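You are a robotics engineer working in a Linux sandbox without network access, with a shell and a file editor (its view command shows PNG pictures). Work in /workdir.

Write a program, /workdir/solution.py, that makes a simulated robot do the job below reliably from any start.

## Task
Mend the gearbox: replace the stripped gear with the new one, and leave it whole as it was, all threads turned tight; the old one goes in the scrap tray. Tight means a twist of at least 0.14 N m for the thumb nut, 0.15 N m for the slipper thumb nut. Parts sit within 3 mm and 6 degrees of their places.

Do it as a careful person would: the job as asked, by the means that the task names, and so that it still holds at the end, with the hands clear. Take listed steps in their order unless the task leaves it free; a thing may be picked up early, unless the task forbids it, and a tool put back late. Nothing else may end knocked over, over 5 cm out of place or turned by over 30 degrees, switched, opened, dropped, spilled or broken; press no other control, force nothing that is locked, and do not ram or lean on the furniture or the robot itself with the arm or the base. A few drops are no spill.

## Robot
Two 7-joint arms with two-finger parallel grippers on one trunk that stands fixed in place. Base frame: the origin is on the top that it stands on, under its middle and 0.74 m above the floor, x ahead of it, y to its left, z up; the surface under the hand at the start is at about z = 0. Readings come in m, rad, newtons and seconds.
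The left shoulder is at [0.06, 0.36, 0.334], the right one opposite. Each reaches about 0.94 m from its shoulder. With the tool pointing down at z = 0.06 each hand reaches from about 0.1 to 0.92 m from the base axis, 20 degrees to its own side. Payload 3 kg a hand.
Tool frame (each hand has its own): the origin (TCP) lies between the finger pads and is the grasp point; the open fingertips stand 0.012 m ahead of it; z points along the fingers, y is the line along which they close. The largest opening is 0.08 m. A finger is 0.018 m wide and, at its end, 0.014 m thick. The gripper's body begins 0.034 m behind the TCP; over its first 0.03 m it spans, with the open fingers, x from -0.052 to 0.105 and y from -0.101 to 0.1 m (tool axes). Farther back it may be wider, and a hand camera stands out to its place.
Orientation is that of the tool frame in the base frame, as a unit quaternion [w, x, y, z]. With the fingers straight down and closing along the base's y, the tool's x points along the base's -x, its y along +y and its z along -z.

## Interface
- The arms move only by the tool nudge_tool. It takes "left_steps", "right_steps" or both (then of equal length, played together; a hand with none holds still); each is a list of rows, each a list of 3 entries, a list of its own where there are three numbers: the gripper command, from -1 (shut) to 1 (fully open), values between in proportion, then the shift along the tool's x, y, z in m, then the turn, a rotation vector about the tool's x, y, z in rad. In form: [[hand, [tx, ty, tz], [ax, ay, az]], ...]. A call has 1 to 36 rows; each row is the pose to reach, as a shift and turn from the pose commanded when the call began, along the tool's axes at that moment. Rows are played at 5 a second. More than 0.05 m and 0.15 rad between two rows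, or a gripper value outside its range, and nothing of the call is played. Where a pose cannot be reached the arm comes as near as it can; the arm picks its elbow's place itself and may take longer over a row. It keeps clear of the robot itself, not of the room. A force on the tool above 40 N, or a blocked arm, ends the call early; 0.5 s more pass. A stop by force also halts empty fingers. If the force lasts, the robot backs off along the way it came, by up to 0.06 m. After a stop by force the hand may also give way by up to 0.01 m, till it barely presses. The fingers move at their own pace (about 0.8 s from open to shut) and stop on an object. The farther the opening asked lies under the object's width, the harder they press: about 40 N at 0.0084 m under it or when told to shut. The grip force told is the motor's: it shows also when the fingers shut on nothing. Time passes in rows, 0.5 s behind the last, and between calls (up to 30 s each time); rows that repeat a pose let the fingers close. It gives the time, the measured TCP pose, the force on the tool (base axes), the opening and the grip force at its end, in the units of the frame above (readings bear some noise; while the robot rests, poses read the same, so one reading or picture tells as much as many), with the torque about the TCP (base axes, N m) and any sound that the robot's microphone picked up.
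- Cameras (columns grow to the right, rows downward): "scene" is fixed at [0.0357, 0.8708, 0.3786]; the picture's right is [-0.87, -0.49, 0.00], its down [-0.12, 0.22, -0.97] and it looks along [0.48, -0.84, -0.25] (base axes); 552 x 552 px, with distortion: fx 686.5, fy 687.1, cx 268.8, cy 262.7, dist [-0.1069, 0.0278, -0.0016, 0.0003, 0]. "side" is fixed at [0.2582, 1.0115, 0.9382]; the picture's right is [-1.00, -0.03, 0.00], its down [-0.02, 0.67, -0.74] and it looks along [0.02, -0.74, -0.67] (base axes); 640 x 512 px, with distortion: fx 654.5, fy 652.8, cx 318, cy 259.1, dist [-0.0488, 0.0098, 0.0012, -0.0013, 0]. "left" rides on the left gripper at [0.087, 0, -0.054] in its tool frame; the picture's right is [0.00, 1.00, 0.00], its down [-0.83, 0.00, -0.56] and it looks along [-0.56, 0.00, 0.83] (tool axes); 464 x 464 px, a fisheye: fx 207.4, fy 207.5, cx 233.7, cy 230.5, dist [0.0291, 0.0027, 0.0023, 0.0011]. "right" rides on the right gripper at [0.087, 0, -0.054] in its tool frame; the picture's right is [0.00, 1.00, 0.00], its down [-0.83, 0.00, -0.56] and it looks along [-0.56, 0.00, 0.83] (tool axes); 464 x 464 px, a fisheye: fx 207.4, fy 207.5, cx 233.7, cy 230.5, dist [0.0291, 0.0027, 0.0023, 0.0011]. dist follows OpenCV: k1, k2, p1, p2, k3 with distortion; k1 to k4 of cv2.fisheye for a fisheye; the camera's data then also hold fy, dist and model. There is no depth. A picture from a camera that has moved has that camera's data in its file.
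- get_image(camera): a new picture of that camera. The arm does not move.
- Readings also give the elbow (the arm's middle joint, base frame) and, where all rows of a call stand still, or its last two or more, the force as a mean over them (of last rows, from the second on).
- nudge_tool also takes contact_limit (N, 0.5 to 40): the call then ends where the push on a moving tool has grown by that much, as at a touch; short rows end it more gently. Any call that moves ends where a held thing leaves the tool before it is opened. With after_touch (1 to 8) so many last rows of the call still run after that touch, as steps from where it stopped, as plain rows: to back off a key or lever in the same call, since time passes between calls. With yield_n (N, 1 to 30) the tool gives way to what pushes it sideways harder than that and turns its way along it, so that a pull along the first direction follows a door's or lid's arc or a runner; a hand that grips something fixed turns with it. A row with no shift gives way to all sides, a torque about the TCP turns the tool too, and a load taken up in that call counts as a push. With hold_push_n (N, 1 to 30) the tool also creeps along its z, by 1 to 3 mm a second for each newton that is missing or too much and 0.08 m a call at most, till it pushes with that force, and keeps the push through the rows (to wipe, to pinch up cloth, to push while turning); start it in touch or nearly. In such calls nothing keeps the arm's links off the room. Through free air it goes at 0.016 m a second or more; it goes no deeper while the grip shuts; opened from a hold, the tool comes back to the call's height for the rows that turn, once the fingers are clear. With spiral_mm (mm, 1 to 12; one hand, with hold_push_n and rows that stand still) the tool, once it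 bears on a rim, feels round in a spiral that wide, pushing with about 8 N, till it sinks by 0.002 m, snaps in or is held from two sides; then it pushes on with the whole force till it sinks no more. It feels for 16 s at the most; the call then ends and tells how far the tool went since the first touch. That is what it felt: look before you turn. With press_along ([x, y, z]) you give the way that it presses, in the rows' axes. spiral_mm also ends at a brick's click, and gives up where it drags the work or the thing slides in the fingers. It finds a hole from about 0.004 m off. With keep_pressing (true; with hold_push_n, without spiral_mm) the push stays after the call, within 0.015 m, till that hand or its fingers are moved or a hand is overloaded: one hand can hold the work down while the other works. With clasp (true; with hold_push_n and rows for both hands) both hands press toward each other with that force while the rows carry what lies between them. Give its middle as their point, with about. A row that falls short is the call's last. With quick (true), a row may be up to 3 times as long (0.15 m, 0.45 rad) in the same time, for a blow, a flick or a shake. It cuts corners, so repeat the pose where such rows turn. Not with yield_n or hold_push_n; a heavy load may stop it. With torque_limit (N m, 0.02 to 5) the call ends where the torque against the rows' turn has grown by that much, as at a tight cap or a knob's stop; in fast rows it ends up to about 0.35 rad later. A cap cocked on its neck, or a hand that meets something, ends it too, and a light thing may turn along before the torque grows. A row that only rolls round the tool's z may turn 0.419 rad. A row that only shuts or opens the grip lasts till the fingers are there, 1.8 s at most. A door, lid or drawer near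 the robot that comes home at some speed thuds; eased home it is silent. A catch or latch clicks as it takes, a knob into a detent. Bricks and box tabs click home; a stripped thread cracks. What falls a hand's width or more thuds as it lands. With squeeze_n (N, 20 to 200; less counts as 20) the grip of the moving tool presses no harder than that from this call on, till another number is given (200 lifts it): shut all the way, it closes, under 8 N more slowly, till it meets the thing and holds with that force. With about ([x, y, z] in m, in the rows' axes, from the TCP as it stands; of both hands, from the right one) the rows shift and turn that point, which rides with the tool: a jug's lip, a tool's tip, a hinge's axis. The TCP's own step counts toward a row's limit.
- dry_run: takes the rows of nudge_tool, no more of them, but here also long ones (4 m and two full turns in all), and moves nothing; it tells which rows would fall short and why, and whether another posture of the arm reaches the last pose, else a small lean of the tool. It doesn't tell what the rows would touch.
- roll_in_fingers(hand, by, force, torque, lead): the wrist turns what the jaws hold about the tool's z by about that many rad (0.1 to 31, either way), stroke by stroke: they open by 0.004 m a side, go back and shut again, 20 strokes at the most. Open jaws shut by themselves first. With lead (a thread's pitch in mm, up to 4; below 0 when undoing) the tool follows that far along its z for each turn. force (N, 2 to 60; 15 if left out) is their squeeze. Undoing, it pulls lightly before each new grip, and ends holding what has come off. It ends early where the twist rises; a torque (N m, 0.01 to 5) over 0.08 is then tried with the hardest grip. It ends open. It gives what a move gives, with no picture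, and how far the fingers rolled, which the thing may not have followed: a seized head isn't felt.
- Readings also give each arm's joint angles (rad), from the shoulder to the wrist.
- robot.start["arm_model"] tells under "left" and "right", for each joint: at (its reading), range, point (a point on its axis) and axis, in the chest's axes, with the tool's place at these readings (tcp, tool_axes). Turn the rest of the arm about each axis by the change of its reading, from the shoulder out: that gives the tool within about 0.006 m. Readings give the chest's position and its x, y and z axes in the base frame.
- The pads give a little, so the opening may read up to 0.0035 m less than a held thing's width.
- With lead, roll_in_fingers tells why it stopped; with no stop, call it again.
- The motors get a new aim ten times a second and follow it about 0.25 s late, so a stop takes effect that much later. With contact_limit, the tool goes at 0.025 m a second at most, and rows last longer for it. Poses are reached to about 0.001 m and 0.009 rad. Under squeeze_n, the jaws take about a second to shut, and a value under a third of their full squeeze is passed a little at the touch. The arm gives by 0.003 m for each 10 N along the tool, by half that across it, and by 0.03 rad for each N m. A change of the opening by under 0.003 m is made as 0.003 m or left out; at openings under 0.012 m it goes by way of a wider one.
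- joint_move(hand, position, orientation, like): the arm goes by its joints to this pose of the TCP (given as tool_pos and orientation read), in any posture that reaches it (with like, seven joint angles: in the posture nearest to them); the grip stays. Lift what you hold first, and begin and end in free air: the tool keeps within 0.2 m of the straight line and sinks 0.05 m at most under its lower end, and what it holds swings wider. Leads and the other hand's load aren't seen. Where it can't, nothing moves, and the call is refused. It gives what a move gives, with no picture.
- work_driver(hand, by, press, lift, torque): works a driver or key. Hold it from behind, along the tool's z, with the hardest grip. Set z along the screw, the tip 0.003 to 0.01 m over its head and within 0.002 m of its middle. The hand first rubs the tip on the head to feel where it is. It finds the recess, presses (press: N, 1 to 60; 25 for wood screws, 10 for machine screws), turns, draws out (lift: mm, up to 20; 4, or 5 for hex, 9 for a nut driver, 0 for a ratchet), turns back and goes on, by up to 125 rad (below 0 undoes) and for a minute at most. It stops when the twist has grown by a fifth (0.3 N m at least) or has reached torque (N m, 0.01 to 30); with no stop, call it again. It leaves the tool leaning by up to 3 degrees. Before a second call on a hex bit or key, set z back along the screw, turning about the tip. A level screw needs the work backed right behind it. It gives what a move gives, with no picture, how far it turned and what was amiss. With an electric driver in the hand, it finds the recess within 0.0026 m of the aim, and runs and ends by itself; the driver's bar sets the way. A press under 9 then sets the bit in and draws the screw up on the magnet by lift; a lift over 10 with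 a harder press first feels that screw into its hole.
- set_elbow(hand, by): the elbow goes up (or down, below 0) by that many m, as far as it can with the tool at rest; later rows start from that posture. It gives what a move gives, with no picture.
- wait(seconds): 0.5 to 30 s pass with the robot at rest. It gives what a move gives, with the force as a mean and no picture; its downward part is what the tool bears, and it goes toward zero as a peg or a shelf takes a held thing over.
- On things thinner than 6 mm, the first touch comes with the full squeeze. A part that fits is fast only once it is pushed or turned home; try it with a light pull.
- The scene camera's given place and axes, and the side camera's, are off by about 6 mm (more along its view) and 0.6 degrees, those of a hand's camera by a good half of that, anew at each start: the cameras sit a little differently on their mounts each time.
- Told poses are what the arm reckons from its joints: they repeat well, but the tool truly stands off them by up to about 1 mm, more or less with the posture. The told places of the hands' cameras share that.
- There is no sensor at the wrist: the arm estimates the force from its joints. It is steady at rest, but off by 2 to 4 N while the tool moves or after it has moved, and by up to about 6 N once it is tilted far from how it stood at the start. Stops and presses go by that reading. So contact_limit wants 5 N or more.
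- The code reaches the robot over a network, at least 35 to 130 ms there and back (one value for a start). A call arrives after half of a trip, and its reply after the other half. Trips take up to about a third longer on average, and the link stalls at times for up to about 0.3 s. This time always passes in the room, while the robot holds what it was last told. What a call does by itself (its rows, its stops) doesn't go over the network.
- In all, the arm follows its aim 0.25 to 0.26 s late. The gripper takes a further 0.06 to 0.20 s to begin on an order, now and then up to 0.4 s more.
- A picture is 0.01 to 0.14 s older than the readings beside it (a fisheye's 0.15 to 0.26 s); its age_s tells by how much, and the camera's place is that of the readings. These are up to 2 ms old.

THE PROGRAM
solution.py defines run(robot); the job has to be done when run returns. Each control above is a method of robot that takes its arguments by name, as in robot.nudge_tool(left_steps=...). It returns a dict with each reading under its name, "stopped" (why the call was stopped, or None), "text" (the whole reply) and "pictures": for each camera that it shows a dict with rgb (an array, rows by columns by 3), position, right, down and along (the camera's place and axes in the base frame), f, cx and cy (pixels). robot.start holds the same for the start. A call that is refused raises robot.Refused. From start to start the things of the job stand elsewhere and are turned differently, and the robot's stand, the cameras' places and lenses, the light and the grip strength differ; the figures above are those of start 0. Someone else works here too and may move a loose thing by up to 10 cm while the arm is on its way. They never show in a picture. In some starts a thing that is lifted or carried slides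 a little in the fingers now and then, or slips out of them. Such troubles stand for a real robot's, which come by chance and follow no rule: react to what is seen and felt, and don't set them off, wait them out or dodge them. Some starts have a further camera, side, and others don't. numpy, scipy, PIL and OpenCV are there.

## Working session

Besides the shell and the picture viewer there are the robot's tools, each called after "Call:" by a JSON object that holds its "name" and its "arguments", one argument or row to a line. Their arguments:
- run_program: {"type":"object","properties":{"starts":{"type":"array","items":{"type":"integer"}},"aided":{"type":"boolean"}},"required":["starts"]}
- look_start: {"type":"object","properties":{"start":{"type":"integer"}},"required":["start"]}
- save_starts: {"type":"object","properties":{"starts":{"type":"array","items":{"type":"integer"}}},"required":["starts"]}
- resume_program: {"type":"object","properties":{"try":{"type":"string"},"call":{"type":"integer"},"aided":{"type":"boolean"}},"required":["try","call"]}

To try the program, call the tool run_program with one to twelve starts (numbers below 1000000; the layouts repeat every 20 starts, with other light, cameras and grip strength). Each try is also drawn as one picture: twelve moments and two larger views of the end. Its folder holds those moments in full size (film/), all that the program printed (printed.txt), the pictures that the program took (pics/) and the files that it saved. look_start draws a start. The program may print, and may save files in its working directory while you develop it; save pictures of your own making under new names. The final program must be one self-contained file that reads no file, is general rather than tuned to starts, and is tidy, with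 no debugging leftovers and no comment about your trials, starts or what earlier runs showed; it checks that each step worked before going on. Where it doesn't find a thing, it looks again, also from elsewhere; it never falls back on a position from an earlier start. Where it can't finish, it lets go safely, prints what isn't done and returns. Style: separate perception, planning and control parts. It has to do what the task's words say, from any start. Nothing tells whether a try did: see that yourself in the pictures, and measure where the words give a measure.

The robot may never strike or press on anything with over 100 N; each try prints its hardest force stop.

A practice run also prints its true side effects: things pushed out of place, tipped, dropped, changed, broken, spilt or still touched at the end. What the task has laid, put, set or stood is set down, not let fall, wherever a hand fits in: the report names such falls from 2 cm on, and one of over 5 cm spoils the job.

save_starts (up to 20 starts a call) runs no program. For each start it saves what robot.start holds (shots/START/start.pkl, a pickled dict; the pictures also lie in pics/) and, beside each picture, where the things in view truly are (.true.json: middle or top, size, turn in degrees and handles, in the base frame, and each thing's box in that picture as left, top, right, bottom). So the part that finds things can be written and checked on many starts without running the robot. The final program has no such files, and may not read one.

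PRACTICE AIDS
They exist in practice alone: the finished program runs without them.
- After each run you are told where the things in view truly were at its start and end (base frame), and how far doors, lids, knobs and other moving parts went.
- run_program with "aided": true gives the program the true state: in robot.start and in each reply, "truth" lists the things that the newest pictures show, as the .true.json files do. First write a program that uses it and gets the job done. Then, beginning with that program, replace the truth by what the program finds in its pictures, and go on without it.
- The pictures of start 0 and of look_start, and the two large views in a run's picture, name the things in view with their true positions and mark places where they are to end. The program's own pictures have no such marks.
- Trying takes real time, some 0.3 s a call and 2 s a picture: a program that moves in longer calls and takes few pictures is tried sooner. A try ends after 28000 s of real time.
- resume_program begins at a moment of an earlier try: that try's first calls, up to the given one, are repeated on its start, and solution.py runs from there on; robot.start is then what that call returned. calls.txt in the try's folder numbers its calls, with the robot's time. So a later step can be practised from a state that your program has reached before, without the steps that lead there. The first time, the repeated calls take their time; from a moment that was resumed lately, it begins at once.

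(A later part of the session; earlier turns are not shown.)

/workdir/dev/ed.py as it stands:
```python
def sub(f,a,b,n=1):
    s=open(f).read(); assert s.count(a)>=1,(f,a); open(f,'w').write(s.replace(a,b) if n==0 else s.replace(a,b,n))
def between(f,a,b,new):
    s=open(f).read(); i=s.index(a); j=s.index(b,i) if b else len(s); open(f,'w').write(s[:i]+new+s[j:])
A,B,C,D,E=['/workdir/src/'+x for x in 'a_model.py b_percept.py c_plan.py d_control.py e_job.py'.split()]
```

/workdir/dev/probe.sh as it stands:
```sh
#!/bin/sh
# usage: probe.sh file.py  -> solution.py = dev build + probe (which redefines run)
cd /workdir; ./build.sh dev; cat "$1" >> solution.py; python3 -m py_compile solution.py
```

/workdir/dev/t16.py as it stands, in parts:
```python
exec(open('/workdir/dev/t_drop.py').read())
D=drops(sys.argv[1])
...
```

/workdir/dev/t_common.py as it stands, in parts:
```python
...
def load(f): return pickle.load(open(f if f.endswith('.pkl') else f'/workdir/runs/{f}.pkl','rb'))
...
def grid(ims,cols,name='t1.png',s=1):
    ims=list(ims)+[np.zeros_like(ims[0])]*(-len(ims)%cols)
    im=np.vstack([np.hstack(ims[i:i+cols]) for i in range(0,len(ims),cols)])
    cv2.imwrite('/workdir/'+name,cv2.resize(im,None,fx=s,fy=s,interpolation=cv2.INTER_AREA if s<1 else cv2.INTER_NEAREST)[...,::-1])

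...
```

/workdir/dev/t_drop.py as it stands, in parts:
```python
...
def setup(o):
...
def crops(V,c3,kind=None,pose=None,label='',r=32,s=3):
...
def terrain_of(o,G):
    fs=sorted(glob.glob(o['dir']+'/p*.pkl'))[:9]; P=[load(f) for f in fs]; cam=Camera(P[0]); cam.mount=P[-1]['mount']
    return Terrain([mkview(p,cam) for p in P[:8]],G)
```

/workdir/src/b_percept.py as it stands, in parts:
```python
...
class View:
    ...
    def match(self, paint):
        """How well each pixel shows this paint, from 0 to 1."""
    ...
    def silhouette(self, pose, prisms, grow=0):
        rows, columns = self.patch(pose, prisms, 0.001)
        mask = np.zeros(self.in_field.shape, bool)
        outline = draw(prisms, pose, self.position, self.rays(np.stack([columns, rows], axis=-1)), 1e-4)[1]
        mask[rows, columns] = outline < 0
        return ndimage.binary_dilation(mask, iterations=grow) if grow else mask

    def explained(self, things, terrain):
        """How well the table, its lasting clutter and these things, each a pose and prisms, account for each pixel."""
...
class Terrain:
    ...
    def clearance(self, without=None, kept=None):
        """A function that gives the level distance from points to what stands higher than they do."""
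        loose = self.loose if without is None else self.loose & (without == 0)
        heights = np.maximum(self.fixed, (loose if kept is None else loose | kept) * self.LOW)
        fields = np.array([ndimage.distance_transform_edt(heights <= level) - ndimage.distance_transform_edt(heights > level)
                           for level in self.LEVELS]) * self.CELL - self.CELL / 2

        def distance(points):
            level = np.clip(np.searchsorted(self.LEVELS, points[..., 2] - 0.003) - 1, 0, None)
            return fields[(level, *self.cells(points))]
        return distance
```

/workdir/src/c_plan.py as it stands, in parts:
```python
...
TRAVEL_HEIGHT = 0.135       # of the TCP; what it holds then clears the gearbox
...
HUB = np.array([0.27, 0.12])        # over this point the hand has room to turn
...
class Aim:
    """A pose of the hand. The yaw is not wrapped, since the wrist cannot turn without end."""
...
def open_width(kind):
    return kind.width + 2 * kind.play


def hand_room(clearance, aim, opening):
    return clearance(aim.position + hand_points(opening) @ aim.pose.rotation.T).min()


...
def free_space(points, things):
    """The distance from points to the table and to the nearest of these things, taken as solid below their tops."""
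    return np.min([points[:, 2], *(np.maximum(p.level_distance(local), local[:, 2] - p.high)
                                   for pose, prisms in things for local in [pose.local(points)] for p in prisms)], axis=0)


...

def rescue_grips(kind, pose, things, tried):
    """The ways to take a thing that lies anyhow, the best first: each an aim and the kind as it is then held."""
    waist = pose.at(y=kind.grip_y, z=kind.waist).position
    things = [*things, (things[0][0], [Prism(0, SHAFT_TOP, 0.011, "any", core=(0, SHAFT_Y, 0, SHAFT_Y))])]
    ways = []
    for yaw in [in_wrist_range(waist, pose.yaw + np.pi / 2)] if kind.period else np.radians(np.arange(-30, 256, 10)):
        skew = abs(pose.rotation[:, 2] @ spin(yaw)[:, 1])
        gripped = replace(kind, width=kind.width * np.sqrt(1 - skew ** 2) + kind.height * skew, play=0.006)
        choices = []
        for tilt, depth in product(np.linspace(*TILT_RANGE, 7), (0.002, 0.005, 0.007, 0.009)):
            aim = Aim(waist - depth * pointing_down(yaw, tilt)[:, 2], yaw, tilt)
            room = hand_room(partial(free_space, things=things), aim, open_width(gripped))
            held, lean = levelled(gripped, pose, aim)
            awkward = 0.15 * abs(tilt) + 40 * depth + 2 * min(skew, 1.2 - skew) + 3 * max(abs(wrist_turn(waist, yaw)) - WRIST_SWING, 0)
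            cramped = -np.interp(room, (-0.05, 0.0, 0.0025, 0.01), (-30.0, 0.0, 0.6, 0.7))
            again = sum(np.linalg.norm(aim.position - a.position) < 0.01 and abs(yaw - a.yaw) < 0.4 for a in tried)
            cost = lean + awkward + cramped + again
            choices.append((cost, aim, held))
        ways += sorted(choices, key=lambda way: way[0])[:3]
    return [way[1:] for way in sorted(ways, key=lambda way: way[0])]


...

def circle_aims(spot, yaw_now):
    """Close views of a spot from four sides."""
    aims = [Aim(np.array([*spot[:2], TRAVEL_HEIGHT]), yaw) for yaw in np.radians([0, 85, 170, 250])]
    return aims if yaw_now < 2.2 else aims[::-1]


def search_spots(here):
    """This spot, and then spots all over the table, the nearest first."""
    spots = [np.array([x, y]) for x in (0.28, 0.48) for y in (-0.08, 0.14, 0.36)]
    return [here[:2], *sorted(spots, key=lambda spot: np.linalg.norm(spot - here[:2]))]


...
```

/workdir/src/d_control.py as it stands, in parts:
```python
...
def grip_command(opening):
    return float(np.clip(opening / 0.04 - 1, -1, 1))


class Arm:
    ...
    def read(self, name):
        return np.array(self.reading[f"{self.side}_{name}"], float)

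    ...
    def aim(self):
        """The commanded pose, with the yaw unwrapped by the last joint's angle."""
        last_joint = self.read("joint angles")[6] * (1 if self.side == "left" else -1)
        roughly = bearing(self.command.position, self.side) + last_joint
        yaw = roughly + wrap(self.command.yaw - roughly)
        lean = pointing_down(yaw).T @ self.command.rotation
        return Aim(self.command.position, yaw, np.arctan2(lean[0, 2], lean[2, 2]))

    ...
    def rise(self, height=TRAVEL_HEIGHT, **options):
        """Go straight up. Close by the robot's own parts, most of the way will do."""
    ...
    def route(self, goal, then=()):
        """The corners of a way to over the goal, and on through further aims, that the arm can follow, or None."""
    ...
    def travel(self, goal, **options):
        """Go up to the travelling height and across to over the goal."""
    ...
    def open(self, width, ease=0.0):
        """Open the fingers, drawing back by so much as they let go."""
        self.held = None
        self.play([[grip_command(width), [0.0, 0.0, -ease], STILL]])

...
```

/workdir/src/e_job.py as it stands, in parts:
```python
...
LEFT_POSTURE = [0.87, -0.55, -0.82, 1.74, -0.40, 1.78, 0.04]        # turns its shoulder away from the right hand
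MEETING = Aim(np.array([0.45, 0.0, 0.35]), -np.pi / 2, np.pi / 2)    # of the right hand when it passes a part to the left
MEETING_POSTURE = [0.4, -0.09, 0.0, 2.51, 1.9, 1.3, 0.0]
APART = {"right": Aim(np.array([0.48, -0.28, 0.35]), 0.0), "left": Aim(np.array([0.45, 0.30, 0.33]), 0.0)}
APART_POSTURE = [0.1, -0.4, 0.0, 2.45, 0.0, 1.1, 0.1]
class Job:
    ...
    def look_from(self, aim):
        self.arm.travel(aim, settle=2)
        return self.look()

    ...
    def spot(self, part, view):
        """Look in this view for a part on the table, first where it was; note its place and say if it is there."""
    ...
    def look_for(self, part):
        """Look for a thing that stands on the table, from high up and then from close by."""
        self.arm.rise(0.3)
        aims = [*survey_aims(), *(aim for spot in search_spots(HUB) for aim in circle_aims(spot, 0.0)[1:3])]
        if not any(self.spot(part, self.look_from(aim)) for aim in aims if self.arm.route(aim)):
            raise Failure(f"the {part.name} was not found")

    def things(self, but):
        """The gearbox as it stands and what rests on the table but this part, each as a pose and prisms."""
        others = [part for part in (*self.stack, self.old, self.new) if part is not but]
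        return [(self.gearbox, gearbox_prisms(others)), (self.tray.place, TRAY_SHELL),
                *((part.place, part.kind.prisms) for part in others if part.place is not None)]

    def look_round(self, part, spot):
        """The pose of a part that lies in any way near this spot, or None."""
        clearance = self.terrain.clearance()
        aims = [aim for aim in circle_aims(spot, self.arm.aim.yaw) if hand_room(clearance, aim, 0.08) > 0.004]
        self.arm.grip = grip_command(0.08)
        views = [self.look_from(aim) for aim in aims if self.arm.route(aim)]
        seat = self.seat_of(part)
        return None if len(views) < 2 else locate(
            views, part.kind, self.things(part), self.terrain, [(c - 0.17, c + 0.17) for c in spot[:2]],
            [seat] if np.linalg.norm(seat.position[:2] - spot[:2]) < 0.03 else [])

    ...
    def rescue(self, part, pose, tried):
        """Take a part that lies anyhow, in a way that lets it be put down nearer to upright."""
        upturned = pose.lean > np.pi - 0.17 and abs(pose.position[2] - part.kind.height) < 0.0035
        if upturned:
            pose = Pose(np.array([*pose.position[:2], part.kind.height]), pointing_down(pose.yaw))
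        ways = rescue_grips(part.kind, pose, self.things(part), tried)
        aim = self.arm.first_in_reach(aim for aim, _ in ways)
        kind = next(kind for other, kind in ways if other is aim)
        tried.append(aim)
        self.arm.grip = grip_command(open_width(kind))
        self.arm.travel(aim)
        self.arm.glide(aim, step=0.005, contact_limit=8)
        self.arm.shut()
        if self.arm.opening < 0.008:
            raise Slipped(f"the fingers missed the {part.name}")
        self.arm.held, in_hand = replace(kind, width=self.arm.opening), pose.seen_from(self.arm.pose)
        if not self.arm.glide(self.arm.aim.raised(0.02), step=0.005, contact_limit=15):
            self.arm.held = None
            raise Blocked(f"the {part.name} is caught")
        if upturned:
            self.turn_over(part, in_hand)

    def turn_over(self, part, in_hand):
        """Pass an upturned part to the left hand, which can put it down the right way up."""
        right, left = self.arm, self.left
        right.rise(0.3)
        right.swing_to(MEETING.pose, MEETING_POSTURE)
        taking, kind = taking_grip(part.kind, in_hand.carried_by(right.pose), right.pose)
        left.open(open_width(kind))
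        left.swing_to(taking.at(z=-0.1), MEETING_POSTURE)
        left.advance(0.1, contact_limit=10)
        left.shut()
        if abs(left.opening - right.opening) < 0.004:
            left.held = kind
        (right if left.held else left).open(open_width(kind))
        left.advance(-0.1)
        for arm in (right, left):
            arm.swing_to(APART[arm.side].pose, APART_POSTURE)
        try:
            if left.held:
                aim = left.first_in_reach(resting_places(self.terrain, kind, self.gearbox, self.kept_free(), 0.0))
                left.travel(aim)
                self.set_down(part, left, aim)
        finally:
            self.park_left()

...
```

View /workdir/runs/023_start5/film.png

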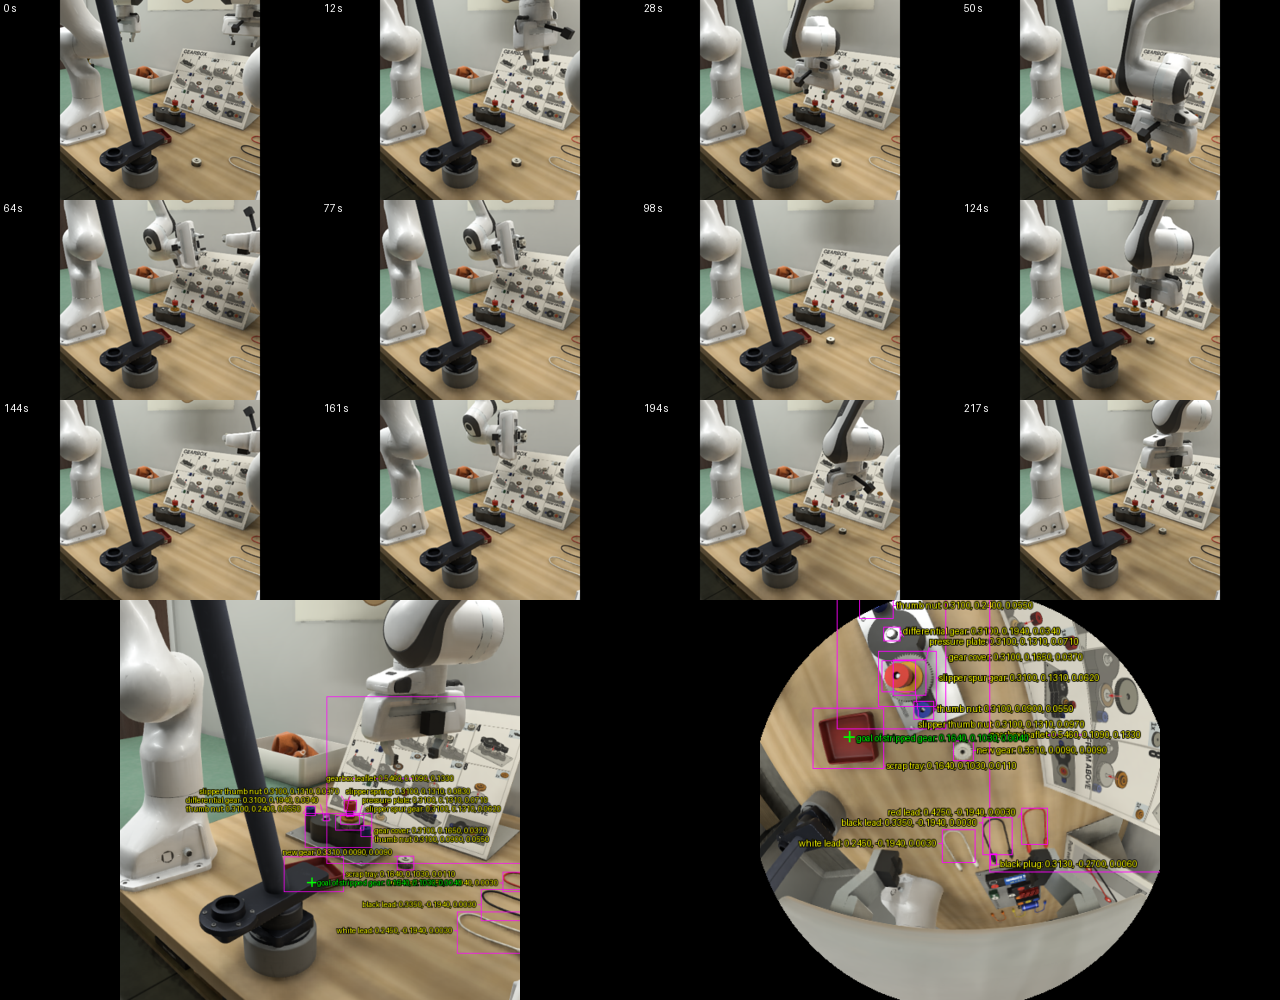

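```bash
cd /workdir && cat > /tmp/e10.py <<'EOF'
import sys; sys.path.insert(0,'/workdir/dev')
from ed import *
sub(E,'''        right.rise(0.3)
''','''        right.travel(Aim(np.array([*HUB, 0.3]), 0.0))
        right.travel(APART["right"])
''')
sub(E,'MEETING = Aim(np.array([0.45, 0.0, 0.35])','MEETING = Aim(np.array([0.44, 0.0, 0.38])')
sub(E,'"right": Aim(np.array([0.48, -0.28, 0.35]), 0.0), "left": Aim(np.array([0.45, 0.30, 0.33]), 0.0)','"right": Aim(np.array([0.44, -0.26, 0.36]), 0.0), "left": Aim(np.array([0.43, 0.28, 0.35]), 0.0)')
sub(B,'''        heights = np.maximum(self.fixed, (loose if kept is None else loose | kept) * self.LOW)
''','''        return self._distance_to(np.maximum(self.fixed, (loose if kept is None else loose | kept) * self.LOW))

    def surroundings(self):
        """The same for the big things other than the gearbox."""
        return self._distance_to(self.fixed * (self.holder == 0))

    def _distance_to(self, heights):
''')
sub(C,'def rescue_grips(kind, pose, things, tried):','def rescue_grips(kind, pose, things, surroundings, tried):')
sub(C,'''room = hand_room(partial(free_space, things=things), aim, open_width(gripped))''','''room = hand_room(lambda points: np.minimum(free_space(points, things), surroundings(points)), aim, open_width(gripped))''')
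sub(C,'for x in (0.28, 0.48)','for x in (0.26, 0.42)')
sub(E,'self.things(part), tried)','self.things(part), self.terrain.surroundings(), tried)')
sub(E,'''        clearance = self.terrain.clearance()
        aims = [aim for aim in circle_aims(spot, self.arm.aim.yaw) if hand_room(clearance, aim, 0.08) > 0.004]
        self.arm.grip = grip_command(0.08)
        views = [self.look_from(aim) for aim in aims if self.arm.route(aim)]
''','''        self.arm.grip = grip_command(0.08)
        views = [self.look_from(aim) for aim in circle_aims(self.terrain, spot, self.arm.aim.yaw) if self.arm.route(aim)]
''')
between(C,'def circle_aims(','def search_spots','''def circle_aims(terrain, spot, yaw_now):
    """Views of a spot from four sides, as close as there is room for."""
    clearance, aims = terrain.clearance(), []
    for yaw in np.radians([0, 85, 170, 250]):
        stacked = [Aim(np.array([*spot[:2], z]), yaw) for z in (TRAVEL_HEIGHT, 0.18, 0.23)]
        aims += [aim for aim in stacked if hand_room(clearance, aim, 0.08) > 0.006][:1]
    return aims if yaw_now < 2.2 else aims[::-1]


''')
sub(E,'circle_aims(spot, 0.0)[1:3]','circle_aims(self.terrain, spot, 0.0)[1:3]')
EOF
python3 /tmp/e10.py; sed -i 's/^SEED,NDROP,FLIPS=.*/SEED,NDROP,FLIPS=0,4,1/' dev/p4.py; dev/probe.sh dev/p4.py; cp -r src keep/src_023
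```

```text
(no output)
```

Call:
{"name": "run_program", "arguments": {
  "starts": [0,2,9,10],
  "aided": true
}}

```text
start 0: the program ran to its end; ended at 1451 s after 2608 calls; force stops 0; side effects: none; picture: runs/024_start0/film.png
truly, at the start (base frame, m): differential gear middle [0.31, 0.194, 0.034], turned -90.0 degrees; new gear middle [0.335, 0.323, 0.009], turned 172.0 degrees; gear cover middle [0.31, 0.165, 0.037], turned -90.0 degrees; inner slipper plate middle [0.31, 0.131, 0.053], turned -90.0 degrees; slipper spur gear middle [0.31, 0.131, 0.062], turned -90.0 degrees; pressure plate middle [0.31, 0.131, 0.071], turned -90.0 degrees; slipper spring middle [0.31, 0.131, 0.083], turned -90.0 degrees; thumb nut middle [0.31, 0.24, 0.055], turned -90.0 degrees; thumb nut middle [0.31, 0.09, 0.055], turned -90.0 degrees; slipper thumb nut middle [0.31, 0.131, 0.097], turned -90.0 degrees; scrap tray top [0.359, -0.05, 0.004], turned 129.0 degrees; gearbox leaflet middle [0.594, 0.205, 0.133], turned -85.0 degrees; orange t-shirt middle [0.601, 0.59, 0.039], its own corners (two of the hem, then the upper outer ends) [[0.681, 0.586, 0.006], [0.606, 0.567, 0.005], [0.584, 0.689, 0.005], [0.662, 0.517, 0.007]], the middle of its top edge [0.511, 0.643, 0.005], 17% lying open; laundry tub middle [0.61, 0.6, 0.045], turned -90.0 degrees; scrap tray middle [0.359, -0.05, 0.011], turned 129.0 degrees; red lead middle [0.425, -0.194, 0.003]
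truly, at the end (base frame, m): differential gear middle [0.31, 0.194, 0.034], turned -90.0 degrees; new gear middle [0.335, 0.323, 0.009], turned 172.0 degrees; gear cover middle [0.31, 0.165, 0.037], turned -90.0 degrees; inner slipper plate middle [0.401, 0.04, 0.005], turned 179.0 degrees; slipper spur gear middle [0.31, 0.398, 0.004], turned -91.0 degrees; pressure plate middle [0.199, -0.01, 0.005], turned -139.0 degrees; slipper spring middle [0.26, 0.0, 0.007], turned -91.0 degrees; thumb nut middle [0.103, 0.287, 0.01], turned 142.0 degrees; thumb nut middle [0.31, 0.09, 0.055], turned -90.0 degrees; slipper thumb nut middle [0.22, 0.049, 0.007], turned 30.0 degrees; scrap tray top [0.359, -0.05, 0.004], turned 129.0 degrees; gearbox leaflet middle [0.594, 0.205, 0.133], turned -85.0 degrees; orange t-shirt middle [0.601, 0.59, 0.039], its own corners (two of the hem, then the upper outer ends) [[0.681, 0.586, 0.006], [0.606, 0.567, 0.005], [0.584, 0.689, 0.005], [0.662, 0.517, 0.007]], the middle of its top edge [0.511, 0.643, 0.005], 17% lying open
Stopped: the thumb nut by the differential could not be set upright.
Not done: take off the thumb nut by the differential; take off the thumb nut by the slipper; take off the gear cover; put the stripped gear in the scrap tray; fit the new gear; fit the gear cover; fit the thumb nut by the slipper; fit the thumb nut by the differential; fit the inner slipper plate; fit the spur gear; fit the pressure plate; fit the slipper spring; fit the slipper thumb nut; check the result.

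start 2: the program ran to its end; ended at 870 s after 556 calls; force stops 0; side effects: none; picture: runs/024_start2/film.png
truly, at the start (base frame, m): differential gear middle [0.31, 0.194, 0.034], turned -90.0 degrees; new gear middle [0.373, 0.014, 0.009], turned -7.0 degrees; gear cover middle [0.31, 0.165, 0.037], turned -90.0 degrees; slipper spur gear middle [0.31, 0.131, 0.062], turned -90.0 degrees; pressure plate middle [0.31, 0.131, 0.071], turned -90.0 degrees; slipper spring middle [0.31, 0.131, 0.083], turned -90.0 degrees; thumb nut middle [0.31, 0.24, 0.055], turned -90.0 degrees; thumb nut middle [0.31, 0.09, 0.055], turned -90.0 degrees; slipper thumb nut middle [0.31, 0.131, 0.097], turned -90.0 degrees; scrap tray top [0.126, 0.023, 0.004], turned -165.0 degrees; gearbox leaflet middle [0.565, 0.112, 0.133], turned -85.0 degrees; orange t-shirt middle [0.601, 0.59, 0.039], its own corners (two of the hem, then the upper outer ends) [[0.681, 0.586, 0.006], [0.606, 0.567, 0.005], [0.584, 0.689, 0.005], [0.662, 0.517, 0.007]], the middle of its top edge [0.511, 0.643, 0.005], 17% lying open; laundry tub middle [0.61, 0.6, 0.045], turned -90.0 degrees; red lead middle [0.425, -0.194, 0.003]
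truly, at the end (base frame, m): differential gear middle [0.31, 0.194, 0.034], turned -90.0 degrees; new gear middle [0.373, 0.014, 0.009], turned -7.0 degrees; gear cover middle [0.31, 0.165, 0.037], turned -90.0 degrees; inner slipper plate middle [0.328, 0.101, 0.027], turned -88.0 degrees; slipper spur gear middle [0.36, 0.379, 0.004], turned -90.0 degrees; pressure plate middle [0.31, -0.029, 0.005], turned 173.0 degrees; slipper spring middle [0.249, 0.019, 0.007], turned -90.0 degrees; thumb nut middle [0.31, 0.24, 0.055], turned -90.0 degrees; thumb nut middle [0.31, 0.09, 0.055], turned -90.0 degrees; slipper thumb nut middle [0.319, 0.33, 0.007], turned -7.0 degrees; scrap tray top [0.126, 0.023, 0.004], turned -165.0 degrees; gearbox leaflet middle [0.565, 0.112, 0.133], turned -85.0 degrees; scrap tray middle [0.126, 0.023, 0.011], turned -165.0 degrees; black lead middle [0.335, -0.194, 0.003]; white lead middle [0.245, -0.194, 0.003]; red lead middle [0.425, -0.194, 0.003]
Stopped: the fingers do not hold the part.
Not done: take off the inner slipper plate; take off the thumb nut by the differential; take off the thumb nut by the slipper; take off the gear cover; put the stripped gear in the scrap tray; fit the new gear; fit the gear cover; fit the thumb nut by the slipper; fit the thumb nut by the differential; fit the inner slipper plate; fit the spur gear; fit the pressure plate; fit the slipper spring; fit the slipper thumb nut; check the result.

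start 9: the program ran to its end; ended at 712 s after 429 calls; force stops 0; side effects: none; picture: runs/024_start9/film.png
truly, at the start (base frame, m): differential gear middle [0.26, 0.194, 0.034], turned -90.0 degrees; new gear middle [0.204, 0.003, 0.009], turned 83.0 degrees; gear cover middle [0.26, 0.165, 0.037], turned -90.0 degrees; slipper spur gear middle [0.26, 0.131, 0.062], turned -90.0 degrees; pressure plate middle [0.26, 0.131, 0.071], turned -90.0 degrees; slipper spring middle [0.26, 0.131, 0.083], turned -90.0 degrees; thumb nut middle [0.26, 0.24, 0.055], turned -90.0 degrees; thumb nut middle [0.26, 0.09, 0.055], turned -90.0 degrees; slipper thumb nut middle [0.26, 0.131, 0.097], turned -90.0 degrees; scrap tray top [0.096, 0.164, 0.004], turned 64.0 degrees; gearbox leaflet middle [0.516, 0.189, 0.133], turned -86.0 degrees; orange t-shirt middle [0.551, 0.59, 0.039], its own corners (two of the hem, then the upper outer ends) [[0.632, 0.585, 0.006], [0.556, 0.567, 0.005], [0.535, 0.688, 0.005], [0.612, 0.517, 0.007]], the middle of its top edge [0.461, 0.643, 0.005], 17% lying open; laundry tub middle [0.56, 0.6, 0.045], turned -90.0 degrees
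truly, at the end (base frame, m): differential gear middle [0.26, 0.194, 0.034], turned -90.0 degrees; new gear middle [0.204, 0.003, 0.009], turned 83.0 degrees; gear cover middle [0.366, 0.249, 0.011], turned 118.0 degrees; inner slipper plate middle [0.23, -0.059, 0.005], turned -91.0 degrees; slipper spur gear middle [0.37, -0.07, 0.004], turned 55.0 degrees; pressure plate middle [0.319, 0.391, 0.005], turned -60.0 degrees; slipper spring middle [0.171, 0.071, 0.007], turned -58.0 degrees; thumb nut middle [0.31, -0.11, 0.007], turned -31.0 degrees; thumb nut middle [0.43, -0.139, 0.007], turned 177.0 degrees; slipper thumb nut middle [0.288, 0.326, 0.007], turned -16.0 degrees; stripped gear middle [0.26, 0.154, 0.031], turned -90.0 degrees; scrap tray top [0.096, 0.164, 0.004], turned 64.0 degrees; red plug middle [0.397, -0.27, 0.006], turned -179.0 degrees; wiring chart middle [0.549, -0.47, 0.133], turned -90.0 degrees; red plug middle [0.353, -0.27, 0.006], turned -179.0 degrees; red lead middle [0.375, -0.194, 0.003]
Stopped: no such place is in reach of the left hand.
Not done: take off the gear cover; put the stripped gear in the scrap tray; fit the new gear; fit the gear cover; fit the thumb nut by the slipper; fit the thumb nut by the differential; fit the inner slipper plate; fit the spur gear; fit the pressure plate; fit the slipper spring; fit the slipper thumb nut; check the result.

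start 10: the program ran to its end; ended at 988 s after 649 calls; force stops 2, the hardest at 40 N; side effects: none; picture: runs/024_start10/film.png
truly, at the start (base frame, m): differential gear middle [0.31, 0.244, 0.034], turned -90.0 degrees; new gear middle [0.199, 0.076, 0.009], turned -8.0 degrees; gear cover middle [0.31, 0.215, 0.037], turned -90.0 degrees; slipper spur gear middle [0.31, 0.181, 0.062], turned -90.0 degrees; pressure plate middle [0.31, 0.181, 0.071], turned -90.0 degrees; slipper spring middle [0.31, 0.181, 0.083], turned -90.0 degrees; thumb nut middle [0.31, 0.29, 0.055], turned -90.0 degrees; thumb nut middle [0.31, 0.14, 0.055], turned -90.0 degrees; slipper thumb nut middle [0.31, 0.181, 0.097], turned -90.0 degrees; scrap tray top [0.369, -0.019, 0.004], turned 96.0 degrees; gearbox leaflet middle [0.609, 0.206, 0.133], turned -91.0 degrees; scrap tray middle [0.369, -0.019, 0.011], turned 96.0 degrees; red lead middle [0.425, -0.144, 0.003]; orange t-shirt middle [0.601, 0.64, 0.039], its own corners (two of the hem, then the upper outer ends) [[0.681, 0.636, 0.006], [0.606, 0.617, 0.005], [0.584, 0.739, 0.005], [0.662, 0.567, 0.007]], the middle of its top edge [0.511, 0.693, 0.005], 17% lying open; red plug middle [0.447, -0.22, 0.006], turned -179.0 degrees; black lead middle [0.335, -0.144, 0.003]
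truly, at the end (base frame, m): differential gear middle [0.31, 0.244, 0.034], turned -90.0 degrees; new gear middle [0.199, 0.076, 0.009], turned -8.0 degrees; gear cover middle [0.5, -0.071, 0.011], turned -75.0 degrees; inner slipper plate middle [0.4, 0.09, 0.005], turned -60.0 degrees; slipper spur gear middle [0.111, 0.14, 0.004], turned -30.0 degrees; pressure plate middle [0.24, 0.01, 0.005], turned -90.0 degrees; slipper spring middle [0.282, 0.051, 0.007], turned 154.0 degrees; thumb nut middle [0.211, 0.2, 0.007], turned -91.0 degrees; thumb nut middle [0.279, -0.03, 0.007], turned -48.0 degrees; slipper thumb nut middle [0.179, 0.15, 0.007], turned -7.0 degrees; stripped gear middle [0.31, 0.204, 0.031], turned -90.0 degrees; scrap tray top [0.369, -0.019, 0.004], turned 96.0 degrees; red lead middle [0.425, -0.144, 0.003]; red plug middle [0.447, -0.22, 0.006], turned -179.0 degrees; red plug middle [0.403, -0.22, 0.006], turned -179.0 degrees; scrap tray middle [0.369, -0.019, 0.011], turned 96.0 degrees
Stopped: the left hand did not get to [ 0.508 -0.099  0.36 ].
Not done: take off the gear cover; put the stripped gear in the scrap tray; fit the new gear; fit the gear cover; fit the thumb nut by the slipper; fit the thumb nut by the differential; fit the inner slipper plate; fit the spur gear; fit the pressure plate; fit the slipper spring; fit the slipper thumb nut; check the result.
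```

```bash
cd /workdir; cat > dev/rec.py <<'EOF'
import sys,glob,re
for d in sorted(glob.glob(f'/workdir/runs/{sys.argv[1]}_start'+(sys.argv[2] if len(sys.argv)>2 else '*'))):
    print('==',d.split('/')[-1]); last=''; n='0'
    for l in open(d+'/log.txt'):
        m=re.match(r'  (\d+) ',l)
        if m: n=m[1]
        if l.startswith(('INJECT','LOC','!','END','Traceback')) or 'passed its limit' in l or 'blocked' in l or l.startswith(('> rescue','> turn_over')):
            o=re.sub(r' real\d+| calls \d+ \d+| cpu\d+|slipper |thumb |by the ','',l.strip()).replace("'",'')[:175]
            if o[:40]!=last[:40]: print(n,o)
            last=o
EOF
python3 dev/rec.py 024 | awk '/^==/{c=0} {c++; if(c<=26) print}'
```

```text
== 024_start0
55 INJECT drop nut (291.7,110.7,135.0)
55 !  set_aside nut Slipped the fingers do not hold the part
72 LOC nut at (291.9,110.5) -> None truth {((0.084, -0.005, 0.012), 90)}
77 !  take_off nut Slipped the fingers do not hold the part
95 LOC nut at (310.3,130.7) -> None truth {((0.084, -0.005, 0.012), 90)}
111 LOC nut at (260.0,140.0) -> None truth {((0.084, -0.005, 0.012), 90)}
115 LOC nut at (420.0,140.0) -> None truth {((0.084, -0.005, 0.012), 90)}
131 LOC nut at (260.0,-80.0) -> ((84.2,-5.6,12.4), 86) truth {((0.084, -0.005, 0.012), 90)}
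131 LOC nut at (84.1,-12.6) -> None truth set()
131 > rescue nut t190
167 LOC nut at (220.0,100.0) -> ((224.5,99.9,12.1), 90) truth {((0.224, 0.1, 0.012), 90)}
167 > rescue nut t236
173 !  rescue nut Slipped the fingers missed the nut
192 LOC nut at (227.0,100.6) -> ((216.0,101.7,12.2), 90) truth {((0.216, 0.102, 0.012), 90)}
192 > rescue nut t275
225 LOC nut at (260.0,20.0) -> ((260.3,19.8,6.8), 2) truth {((0.26, 0.02, 0.007), 180)}
273 INJECT drop pressure plate (303.8,120.7,135.0)
273 !  set_aside pressure plate Slipped the fingers do not hold the part
290 LOC pressure plate at (303.7,120.9) -> ((164.6,176.6,4.4), 179) truth {((0.165, 0.177, 0.005), 180)}
306 LOC pressure plate at (164.5,176.6) -> ((165.8,177.0,5.1), 180) truth {((0.165, 0.177, 0.005), 180)}
306 > rescue pressure plate t432
313 > turn_over pressure plate t464
355 LOC pressure plate at (410.0,40.0) -> ((410.5,41.6,4.9), 1) truth {((0.41, 0.041, 0.005), 0)}
396 INJECT flip inner plate
396 > turn_over inner plate t602
== 024_start10
84 INJECT drop spring (341.6,135.6,135.0)
84 !  set_aside spring Slipped the fingers do not hold the part
101 LOC spring at (341.5,135.6) -> ((342.8,125.9,9.0), 3) truth {((0.343, 0.127, 0.015), 90)}
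101 > rescue spring t142
106 106 t167.1 r 5 (343.3,126.5,20.5) y-20 F [-0.5, 0.4, 0.8] Tz -0.01 op 26.6 g 0.1 c STOP row 5 : the force on the tool passed its limit at 40 N (the readings are from after the
133 LOC spring at (270.0,50.0) -> ((272.0,49.7,1.6), 2) truth {((0.272, 0.05, 0.007), 90)}
133 > rescue spring t191
165 LOC spring at (380.0,80.0) -> ((378.2,82.6,4.7), 82) truth {((0.378, 0.083, 0.007), 90)}
165 > rescue spring t236
197 LOC spring at (250.0,-30.0) -> ((256.8,-41.5,5.1), 85) truth {((0.257, -0.042, 0.007), 90)}
197 > rescue spring t286
229 LOC spring at (300.0,60.0) -> ((311.8,66.7,4.8), 80) truth {((0.311, 0.066, 0.007), 90)}
229 > rescue spring t336
263 LOC spring at (210.0,10.0) -> ((222.0,16.6,4.5), 86) truth {((0.222, 0.017, 0.007), 90)}
263 > rescue spring t380
299 LOC spring at (190.0,-20.0) -> ((203.0,-18.8,4.7), 82) truth {((0.202, -0.019, 0.007), 90)}
299 > rescue spring t429
331 LOC spring at (300.0,70.0) -> ((310.7,75.4,1.9), 10) truth {((0.309, 0.076, 0.007), 90)}
331 > rescue spring t480
337 337 t502.8 r 1 (311.1,75.9,12.6) y-30 F [-0.9, 1.0, 1.3] Tz 0.06 op 17.4 g 39.0 s STOP row 1 : the force on the tool passed its limit at 40 N (the readings are from after the 
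359 LOC spring at (400.0,250.0) -> ((397.7,247.7,4.8), 86) truth {((0.397, 0.248, 0.007), 90)}
359 > rescue spring t523
400 LOC spring at (280.0,20.0) -> ((278.1,19.1,4.7), 3) truth {((0.278, 0.019, 0.007), 0)}
486 INJECT drop nut differential (321.5,296.3,134.6)
486 !  set_aside nut differential Slipped the fingers do not hold the part
== 024_start2
80 INJECT flip pressure plate
80 > turn_over pressure plate t141
118 LOC pressure plate at (380.0,330.0) -> ((378.9,330.9,5.6), 179) truth {((0.379, 0.331, 0.005), 180)}
118 > rescue pressure plate t200
124 !  rescue pressure plate Slipped the fingers missed the pressure plate
138 LOC pressure plate at (378.5,330.4) -> ((404.0,235.7,4.9), 179) truth {((0.403, 0.236, 0.005), 180)}
142 LOC pressure plate at (404.1,235.6) -> None truth {((0.403, 0.236, 0.005), 180)}
142 > rescue pressure plate t254
149 > turn_over pressure plate t270
188 LOC pressure plate at (380.0,330.0) -> ((381.8,330.8,6.9), 1) truth {((0.382, 0.331, 0.005), 0)}
232 INJECT drop inner plate (315.8,101.4,135.1)
232 !  set_aside inner plate Slipped the fingers do not hold the part
249 LOC inner plate at (315.9,101.3) -> None truth {((0.321, 0.111, 0.056), 23)}
254 !  take_off inner plate Slipped the fingers do not hold the part
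272 LOC inner plate at (310.3,130.5) -> None truth {((0.328, 0.101, 0.027), 75)}
288 LOC inner plate at (260.0,140.0) -> None truth {((0.328, 0.101, 0.027), 75)}
288 LOC inner plate at (420.0,140.0) -> None truth set()
304 LOC inner plate at (260.0,-80.0) -> None truth {((0.328, 0.101, 0.027), 75)}
320 LOC inner plate at (260.0,360.0) -> None truth {((0.328, 0.101, 0.027), 75)}
324 LOC inner plate at (420.0,-80.0) -> None truth {((0.328, 0.101, 0.027), 75)}
324 LOC inner plate at (420.0,360.0) -> None truth set()
329 !  take_off inner plate Slipped the fingers do not hold the part
347 LOC inner plate at (310.3,131.5) -> None truth {((0.328, 0.101, 0.027), 75)}
363 LOC inner plate at (260.0,140.0) -> None truth {((0.328, 0.101, 0.027), 75)}
363 LOC inner plate at (420.0,140.0) -> None truth set()
== 024_start9
70 INJECT drop spring (231.7,111.3,135.1)
70 !  set_aside spring Slipped the fingers do not hold the part
87 LOC spring at (231.6,111.8) -> ((229.2,107.4,11.8), 12) truth {((0.229, 0.108, 0.015), 0)}
87 > rescue spring t139
119 LOC spring at (320.0,380.0) -> ((320.7,380.0,5.2), 2) truth {((0.32, 0.381, 0.007), 0)}
163 INJECT drop spur gear (266.9,115.9,134.9)
163 !  set_aside spur gear Slipped the fingers do not hold the part
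180 LOC spur gear at (267.1,116.9) -> None truth {((0.466, -0.101, 0.004), 0)}
185 !  take_off spur gear Slipped the fingers do not hold the part
203 LOC spur gear at (259.8,130.2) -> None truth {((0.466, -0.101, 0.004), 0)}
219 LOC spur gear at (260.0,140.0) -> None truth {((0.466, -0.101, 0.004), 0)}
219 LOC spur gear at (420.0,140.0) -> None truth set()
235 LOC spur gear at (260.0,-80.0) -> ((467.3,-101.8,4.3), 1) truth {((0.466, -0.101, 0.004), 0)}
235 LOC spur gear at (467.4,-101.7) -> None truth set()
295 INJECT drop nut differential (262.2,221.9,135.3)
295 !  set_aside nut differential Slipped the fingers do not hold the part
312 LOC nut differential at (262.2,221.4) -> ((261.7,220.2,55.4), 3) truth {((0.262, 0.221, 0.055), 0), ((0.26, 0.09, 0.055), 0)}
312 > rescue nut differential t485
343 LOC nut differential at (320.0,-110.0) -> ((318.9,-111.4,6.6), 2) truth {((0.26, 0.09, 0.055), 0), ((0.319, -0.111, 0.007), 0)}
410 INJECT flip gear cover
410 > turn_over gear cover t675
428 !  turn_over gear cover Blocked no such place is in reach of the left hand
429 END t712
```

```bash
cd /workdir && f(){ awk -v a=$2 -v b=$3 '/^  [0-9]+ /{n=$1} n>=a&&n<=b' runs/024_start$1/log.txt | grep -v "sight\| dry\|pic $" | cut -c1-150; echo; }; f 10 166 178; f 10 200 210; f 2 119 126; f 10 620 650 | tail -12; python3 dev/rec.py 024 0 | tail -n +27 | head -8;  python3 dev/rec.py 024 10 | tail -n +27; grep -h dry runs/024_start9/log.txt | tail -4 | cut -c1-150
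```

```text
  168 t253.3 r 14 (378.4,82.8,135.5) y10 F [0.4, 0.2, 0.3] Tz 0.0 op 29.7 g 0.1 q  
  169 t257.9 r 20 (379.0,83.1,37.9) y10 F [0.3, -0.8, -0.4] Tz -0.04 op 29.7 g 0.1 c  
  170 t259.5 r 5 (378.5,82.8,13.3) y10 F [-0.7, 1.3, 0.2] Tz 0.0 op 29.7 g 0.2 c  
  171 t260.6 r 1 (378.6,82.7,13.5) y10 F [-1.2, 1.6, 0.9] Tz -0.09 op 12.6 g 38.6 s  
  172 t262.2 r 5 (377.8,82.3,33.1) y10 F [1.9, 0.1, 0.4] Tz -0.14 op 12.6 g 39.1 c  
> set_aside slipper spring t262 real461
  174 t264.0 r 3 (378.0,81.7,134.9) y10 F [0.9, 0.7, 1.4] Tz -0.12 op 12.6 g 39.2   
  176 t268.4 r 18 (250.2,-29.3,135.2) y120 F [1.7, 0.9, 0.2] Tz -0.2 op 12.6 g 39.7   
  177 pic  INHAND slipper spring tool(5.5,-0.1,3.2) tilt 45 yaw 20.0
> set_down slipper spring t268 real476
  178 t270.1 r 3 (249.9,-29.4,46.0) y120 F [-1.1, -1.0, 0.7] Tz 0.16 op 12.6 g 39.3   

  200 t302.6 r 8 (256.3,-41.5,134.2) y120 F [0.1, -0.9, -0.1] Tz -0.03 op 26.3 g 0.0 q  
  201 t307.1 r 20 (257.0,-41.4,38.0) y120 F [0.8, 1.1, -0.6] Tz 0.13 op 26.3 g 0.0 c  
  202 t308.7 r 5 (257.2,-41.3,14.5) y120 F [-0.3, -0.7, -0.7] Tz -0.04 op 26.3 g 0.0 c  
  203 t309.7 r 1 (256.9,-41.2,14.4) y120 F [-0.6, -0.9, -0.4] Tz -0.11 op 12.6 g 38.7 s  
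  204 t311.1 r 4 (256.7,-41.0,33.8) y120 F [0.2, 0.9, -0.9] Tz -0.02 op 12.6 g 39.4 c  
> set_aside slipper spring t311 real545
  206 t312.7 r 3 (256.4,-41.2,135.6) y120 F [0.6, 1.5, -0.3] Tz -0.04 op 12.6 g 39.2   
  208 t316.4 r 15 (300.6,59.7,134.4) y-150 F [-0.1, 0.3, -0.7] Tz -0.03 op 12.6 g 39.4   
  209 pic  INHAND slipper spring tool(5.5,-0.7,5.4) tilt 46 yaw 109.0
> set_down slipper spring t316 real559
  210 t318.1 r 3 (300.4,60.2,46.1) y-150 F [-1.2, -0.4, 0.9] Tz 0.1 op 12.6 g 39.0   

  121 t221.5 r 3 (378.1,330.6,135.3) y-150 F [2.2, 1.0, 1.5] Tz -0.02 op 47.7 g 0.0 q  
  122 t226.1 r 20 (379.2,331.2,36.3) y-150 F [0.6, 0.5, 0.5] Tz 0.13 op 47.7 g 0.0 c  
  123 t227.4 r 4 (378.6,330.4,16.7) y-150 F [0.8, 1.1, 1.0] Tz 0.12 op 47.7 g 0.1 c  
  124 t228.6 r 1 (378.9,330.5,16.5) y-150 F [1.5, 1.2, -0.9] Tz 0.06 op 0.0 g 31.1 s  
!  rescue pressure plate Slipped the fingers missed the pressure plate
  125 t229.8 r 1 (379.1,330.1,17.6) y-150 F [2.1, 1.2, -0.8] Tz 0.02 op 12.2 g 0.0   
  126 t231.2 r 4 (378.5,330.4,135.2) y-150 F [3.0, -0.2, -0.8] Tz -0.02 op 12.2 g 0.0   

  643 t982.0 l 1 (508.3,-99.1,19.5) y105 F [-0.3, -0.8, -0.3] Tz 0.08 op 56.6 g 0.0   
  644 t983.6 l 4 (508.2,-99.5,135.7) y105 F [-0.1, 0.2, -0.6] Tz -0.09 op 56.6 g 0.0   
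  645 t984.4 l 7 (508.0,-99.3,136.2) y105 F [-1.1, -0.2, -1.2] Tz -0.06 op 56.6 g 0.1   
  646 t985.2 l 7 (508.0,-99.3,136.1) y105 F [-1.1, -0.2, -1.2] Tz -0.05 op 56.6 g 0.0   
  647 t986.0 l 7 (508.1,-99.3,136.1) y105 F [-1.1, -0.2, -1.2] Tz -0.07 op 56.6 g 0.0   
  648 t986.7 l 7 (508.0,-99.3,136.1) y105 F [-1.1, -0.2, -1.3] Tz -0.06 op 56.6 g 0.2   
!  turn_over gear cover Blocked the left hand did not get to [ 0.508 -0.099  0.36 ]
> stand_clear  t987 real1717
  649 t987.5 r 1 (439.7,-260.1,359.8) y-0 F [1.4, -0.6, -0.7] Tz 0.02 op 56.3 g 0.1   
gearbox (310.1,215.0,0.0) 0.26186129756836757 mount (4.4,4.0,-5.6,-2.9,-6.6,3.6)
END t988 real1718

423 LOC inner plate at (390.0,380.0) -> None truth set()
428 !  take_off inner plate Slipped the fingers do not hold the part
446 LOC inner plate at (310.2,131.7) -> None truth {((0.39, 0.381, 0.005), 180)}
451 !  take_off inner plate Slipped the fingers do not hold the part
469 LOC inner plate at (309.8,131.0) -> None truth {((0.39, 0.381, 0.005), 180)}
485 LOC inner plate at (260.0,140.0) -> None truth {((0.39, 0.381, 0.005), 180)}
489 LOC inner plate at (420.0,140.0) -> None truth {((0.39, 0.381, 0.005), 180)}
505 LOC inner plate at (260.0,-80.0) -> None truth {((0.39, 0.381, 0.005), 180)}
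503 LOC nut differential at (321.5,296.0) -> ((497.6,311.3,9.9), 88) truth {((0.31, 0.14, 0.055), 0), ((0.496, 0.311, 0.01), 90)}
503 LOC nut differential at (491.4,314.6) -> None truth set()
503 > rescue nut differential t731
520 !  set_down nut differential Blocked something is under the nut differential
520 !  set_aside nut differential Blocked something is under the nut differential
547 LOC nut differential at (210.0,-50.0) -> ((205.1,-43.4,5.7), 2) truth {((0.31, 0.14, 0.055), 0), ((0.205, -0.043, 0.007), 180)}
612 INJECT flip gear cover
612 > turn_over gear cover t935
648 !  turn_over gear cover Blocked the left hand did not get to [ 0.508 -0.099  0.36 ]
649 END t988
```

```bash
cd /workdir && cat >> dev/t_drop.py <<'EOF'
def case_of(run,start,n0,n1,part,home):
    d=f'/workdir/runs/{run}_start{start}'; pics=[int(f[-8:-4]) for f in sorted(glob.glob(d+'/p*.pkl')) if n0<int(f[-8:-4])<=n1]
    T=[t for n in pics for t in load(f'{d}/p{n:04d}.pkl')['truth'] if t['name']==part]
    return dict(dir=d,pics=pics,part=part,home=home,truth=T[0],at=load(f'{d}/p{pics[0]:04d}.pkl')['tool_pos'])
_H=['thumb nut by the differential','thumb nut by the slipper','gear cover','stripped gear']
_d=drops
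def drops(run):
    D=_d(run)
    if run=='022': D+=[case_of('024',2,232,249,'inner slipper plate',_H),case_of('024',2,254,272,'inner slipper plate',_H),case_of('024',0,428,446,'inner slipper plate',_H)]
    return D
EOF
cat > /tmp/c.py <<'EOF'
exec(open('/workdir/dev/t_drop.py').read())
D=drops('022'); ims=[]
for i in map(int,sys.argv[1:]):
    o=D[i]; V,k,th=setup(o); T=terrain_of(o,th[0][0]); c=o['truth']['centre']
    ims+=crops(V,c,label=f"{i} t{o['truth']['tilt']}",r=28,s=3)
    gearbox,shape=th[0]; z=c[2]+0.006
    for v in V:
        hid=v.silhouette(gearbox,[replace(p, low=max(p.low, min(z, p.high - 1e-4))) for p in shape if p.high > min(z, 0.09)])
        v.rgb=np.stack([v.match('brown'),v.explained(th,T)*0.7,hid*0.8],-1)*255
    ims+=crops(V,c,r=28,s=3)
grid(ims,8)
EOF
python3 /tmp/c.py 4 39 40 33 12
```

```text
(no output)
```

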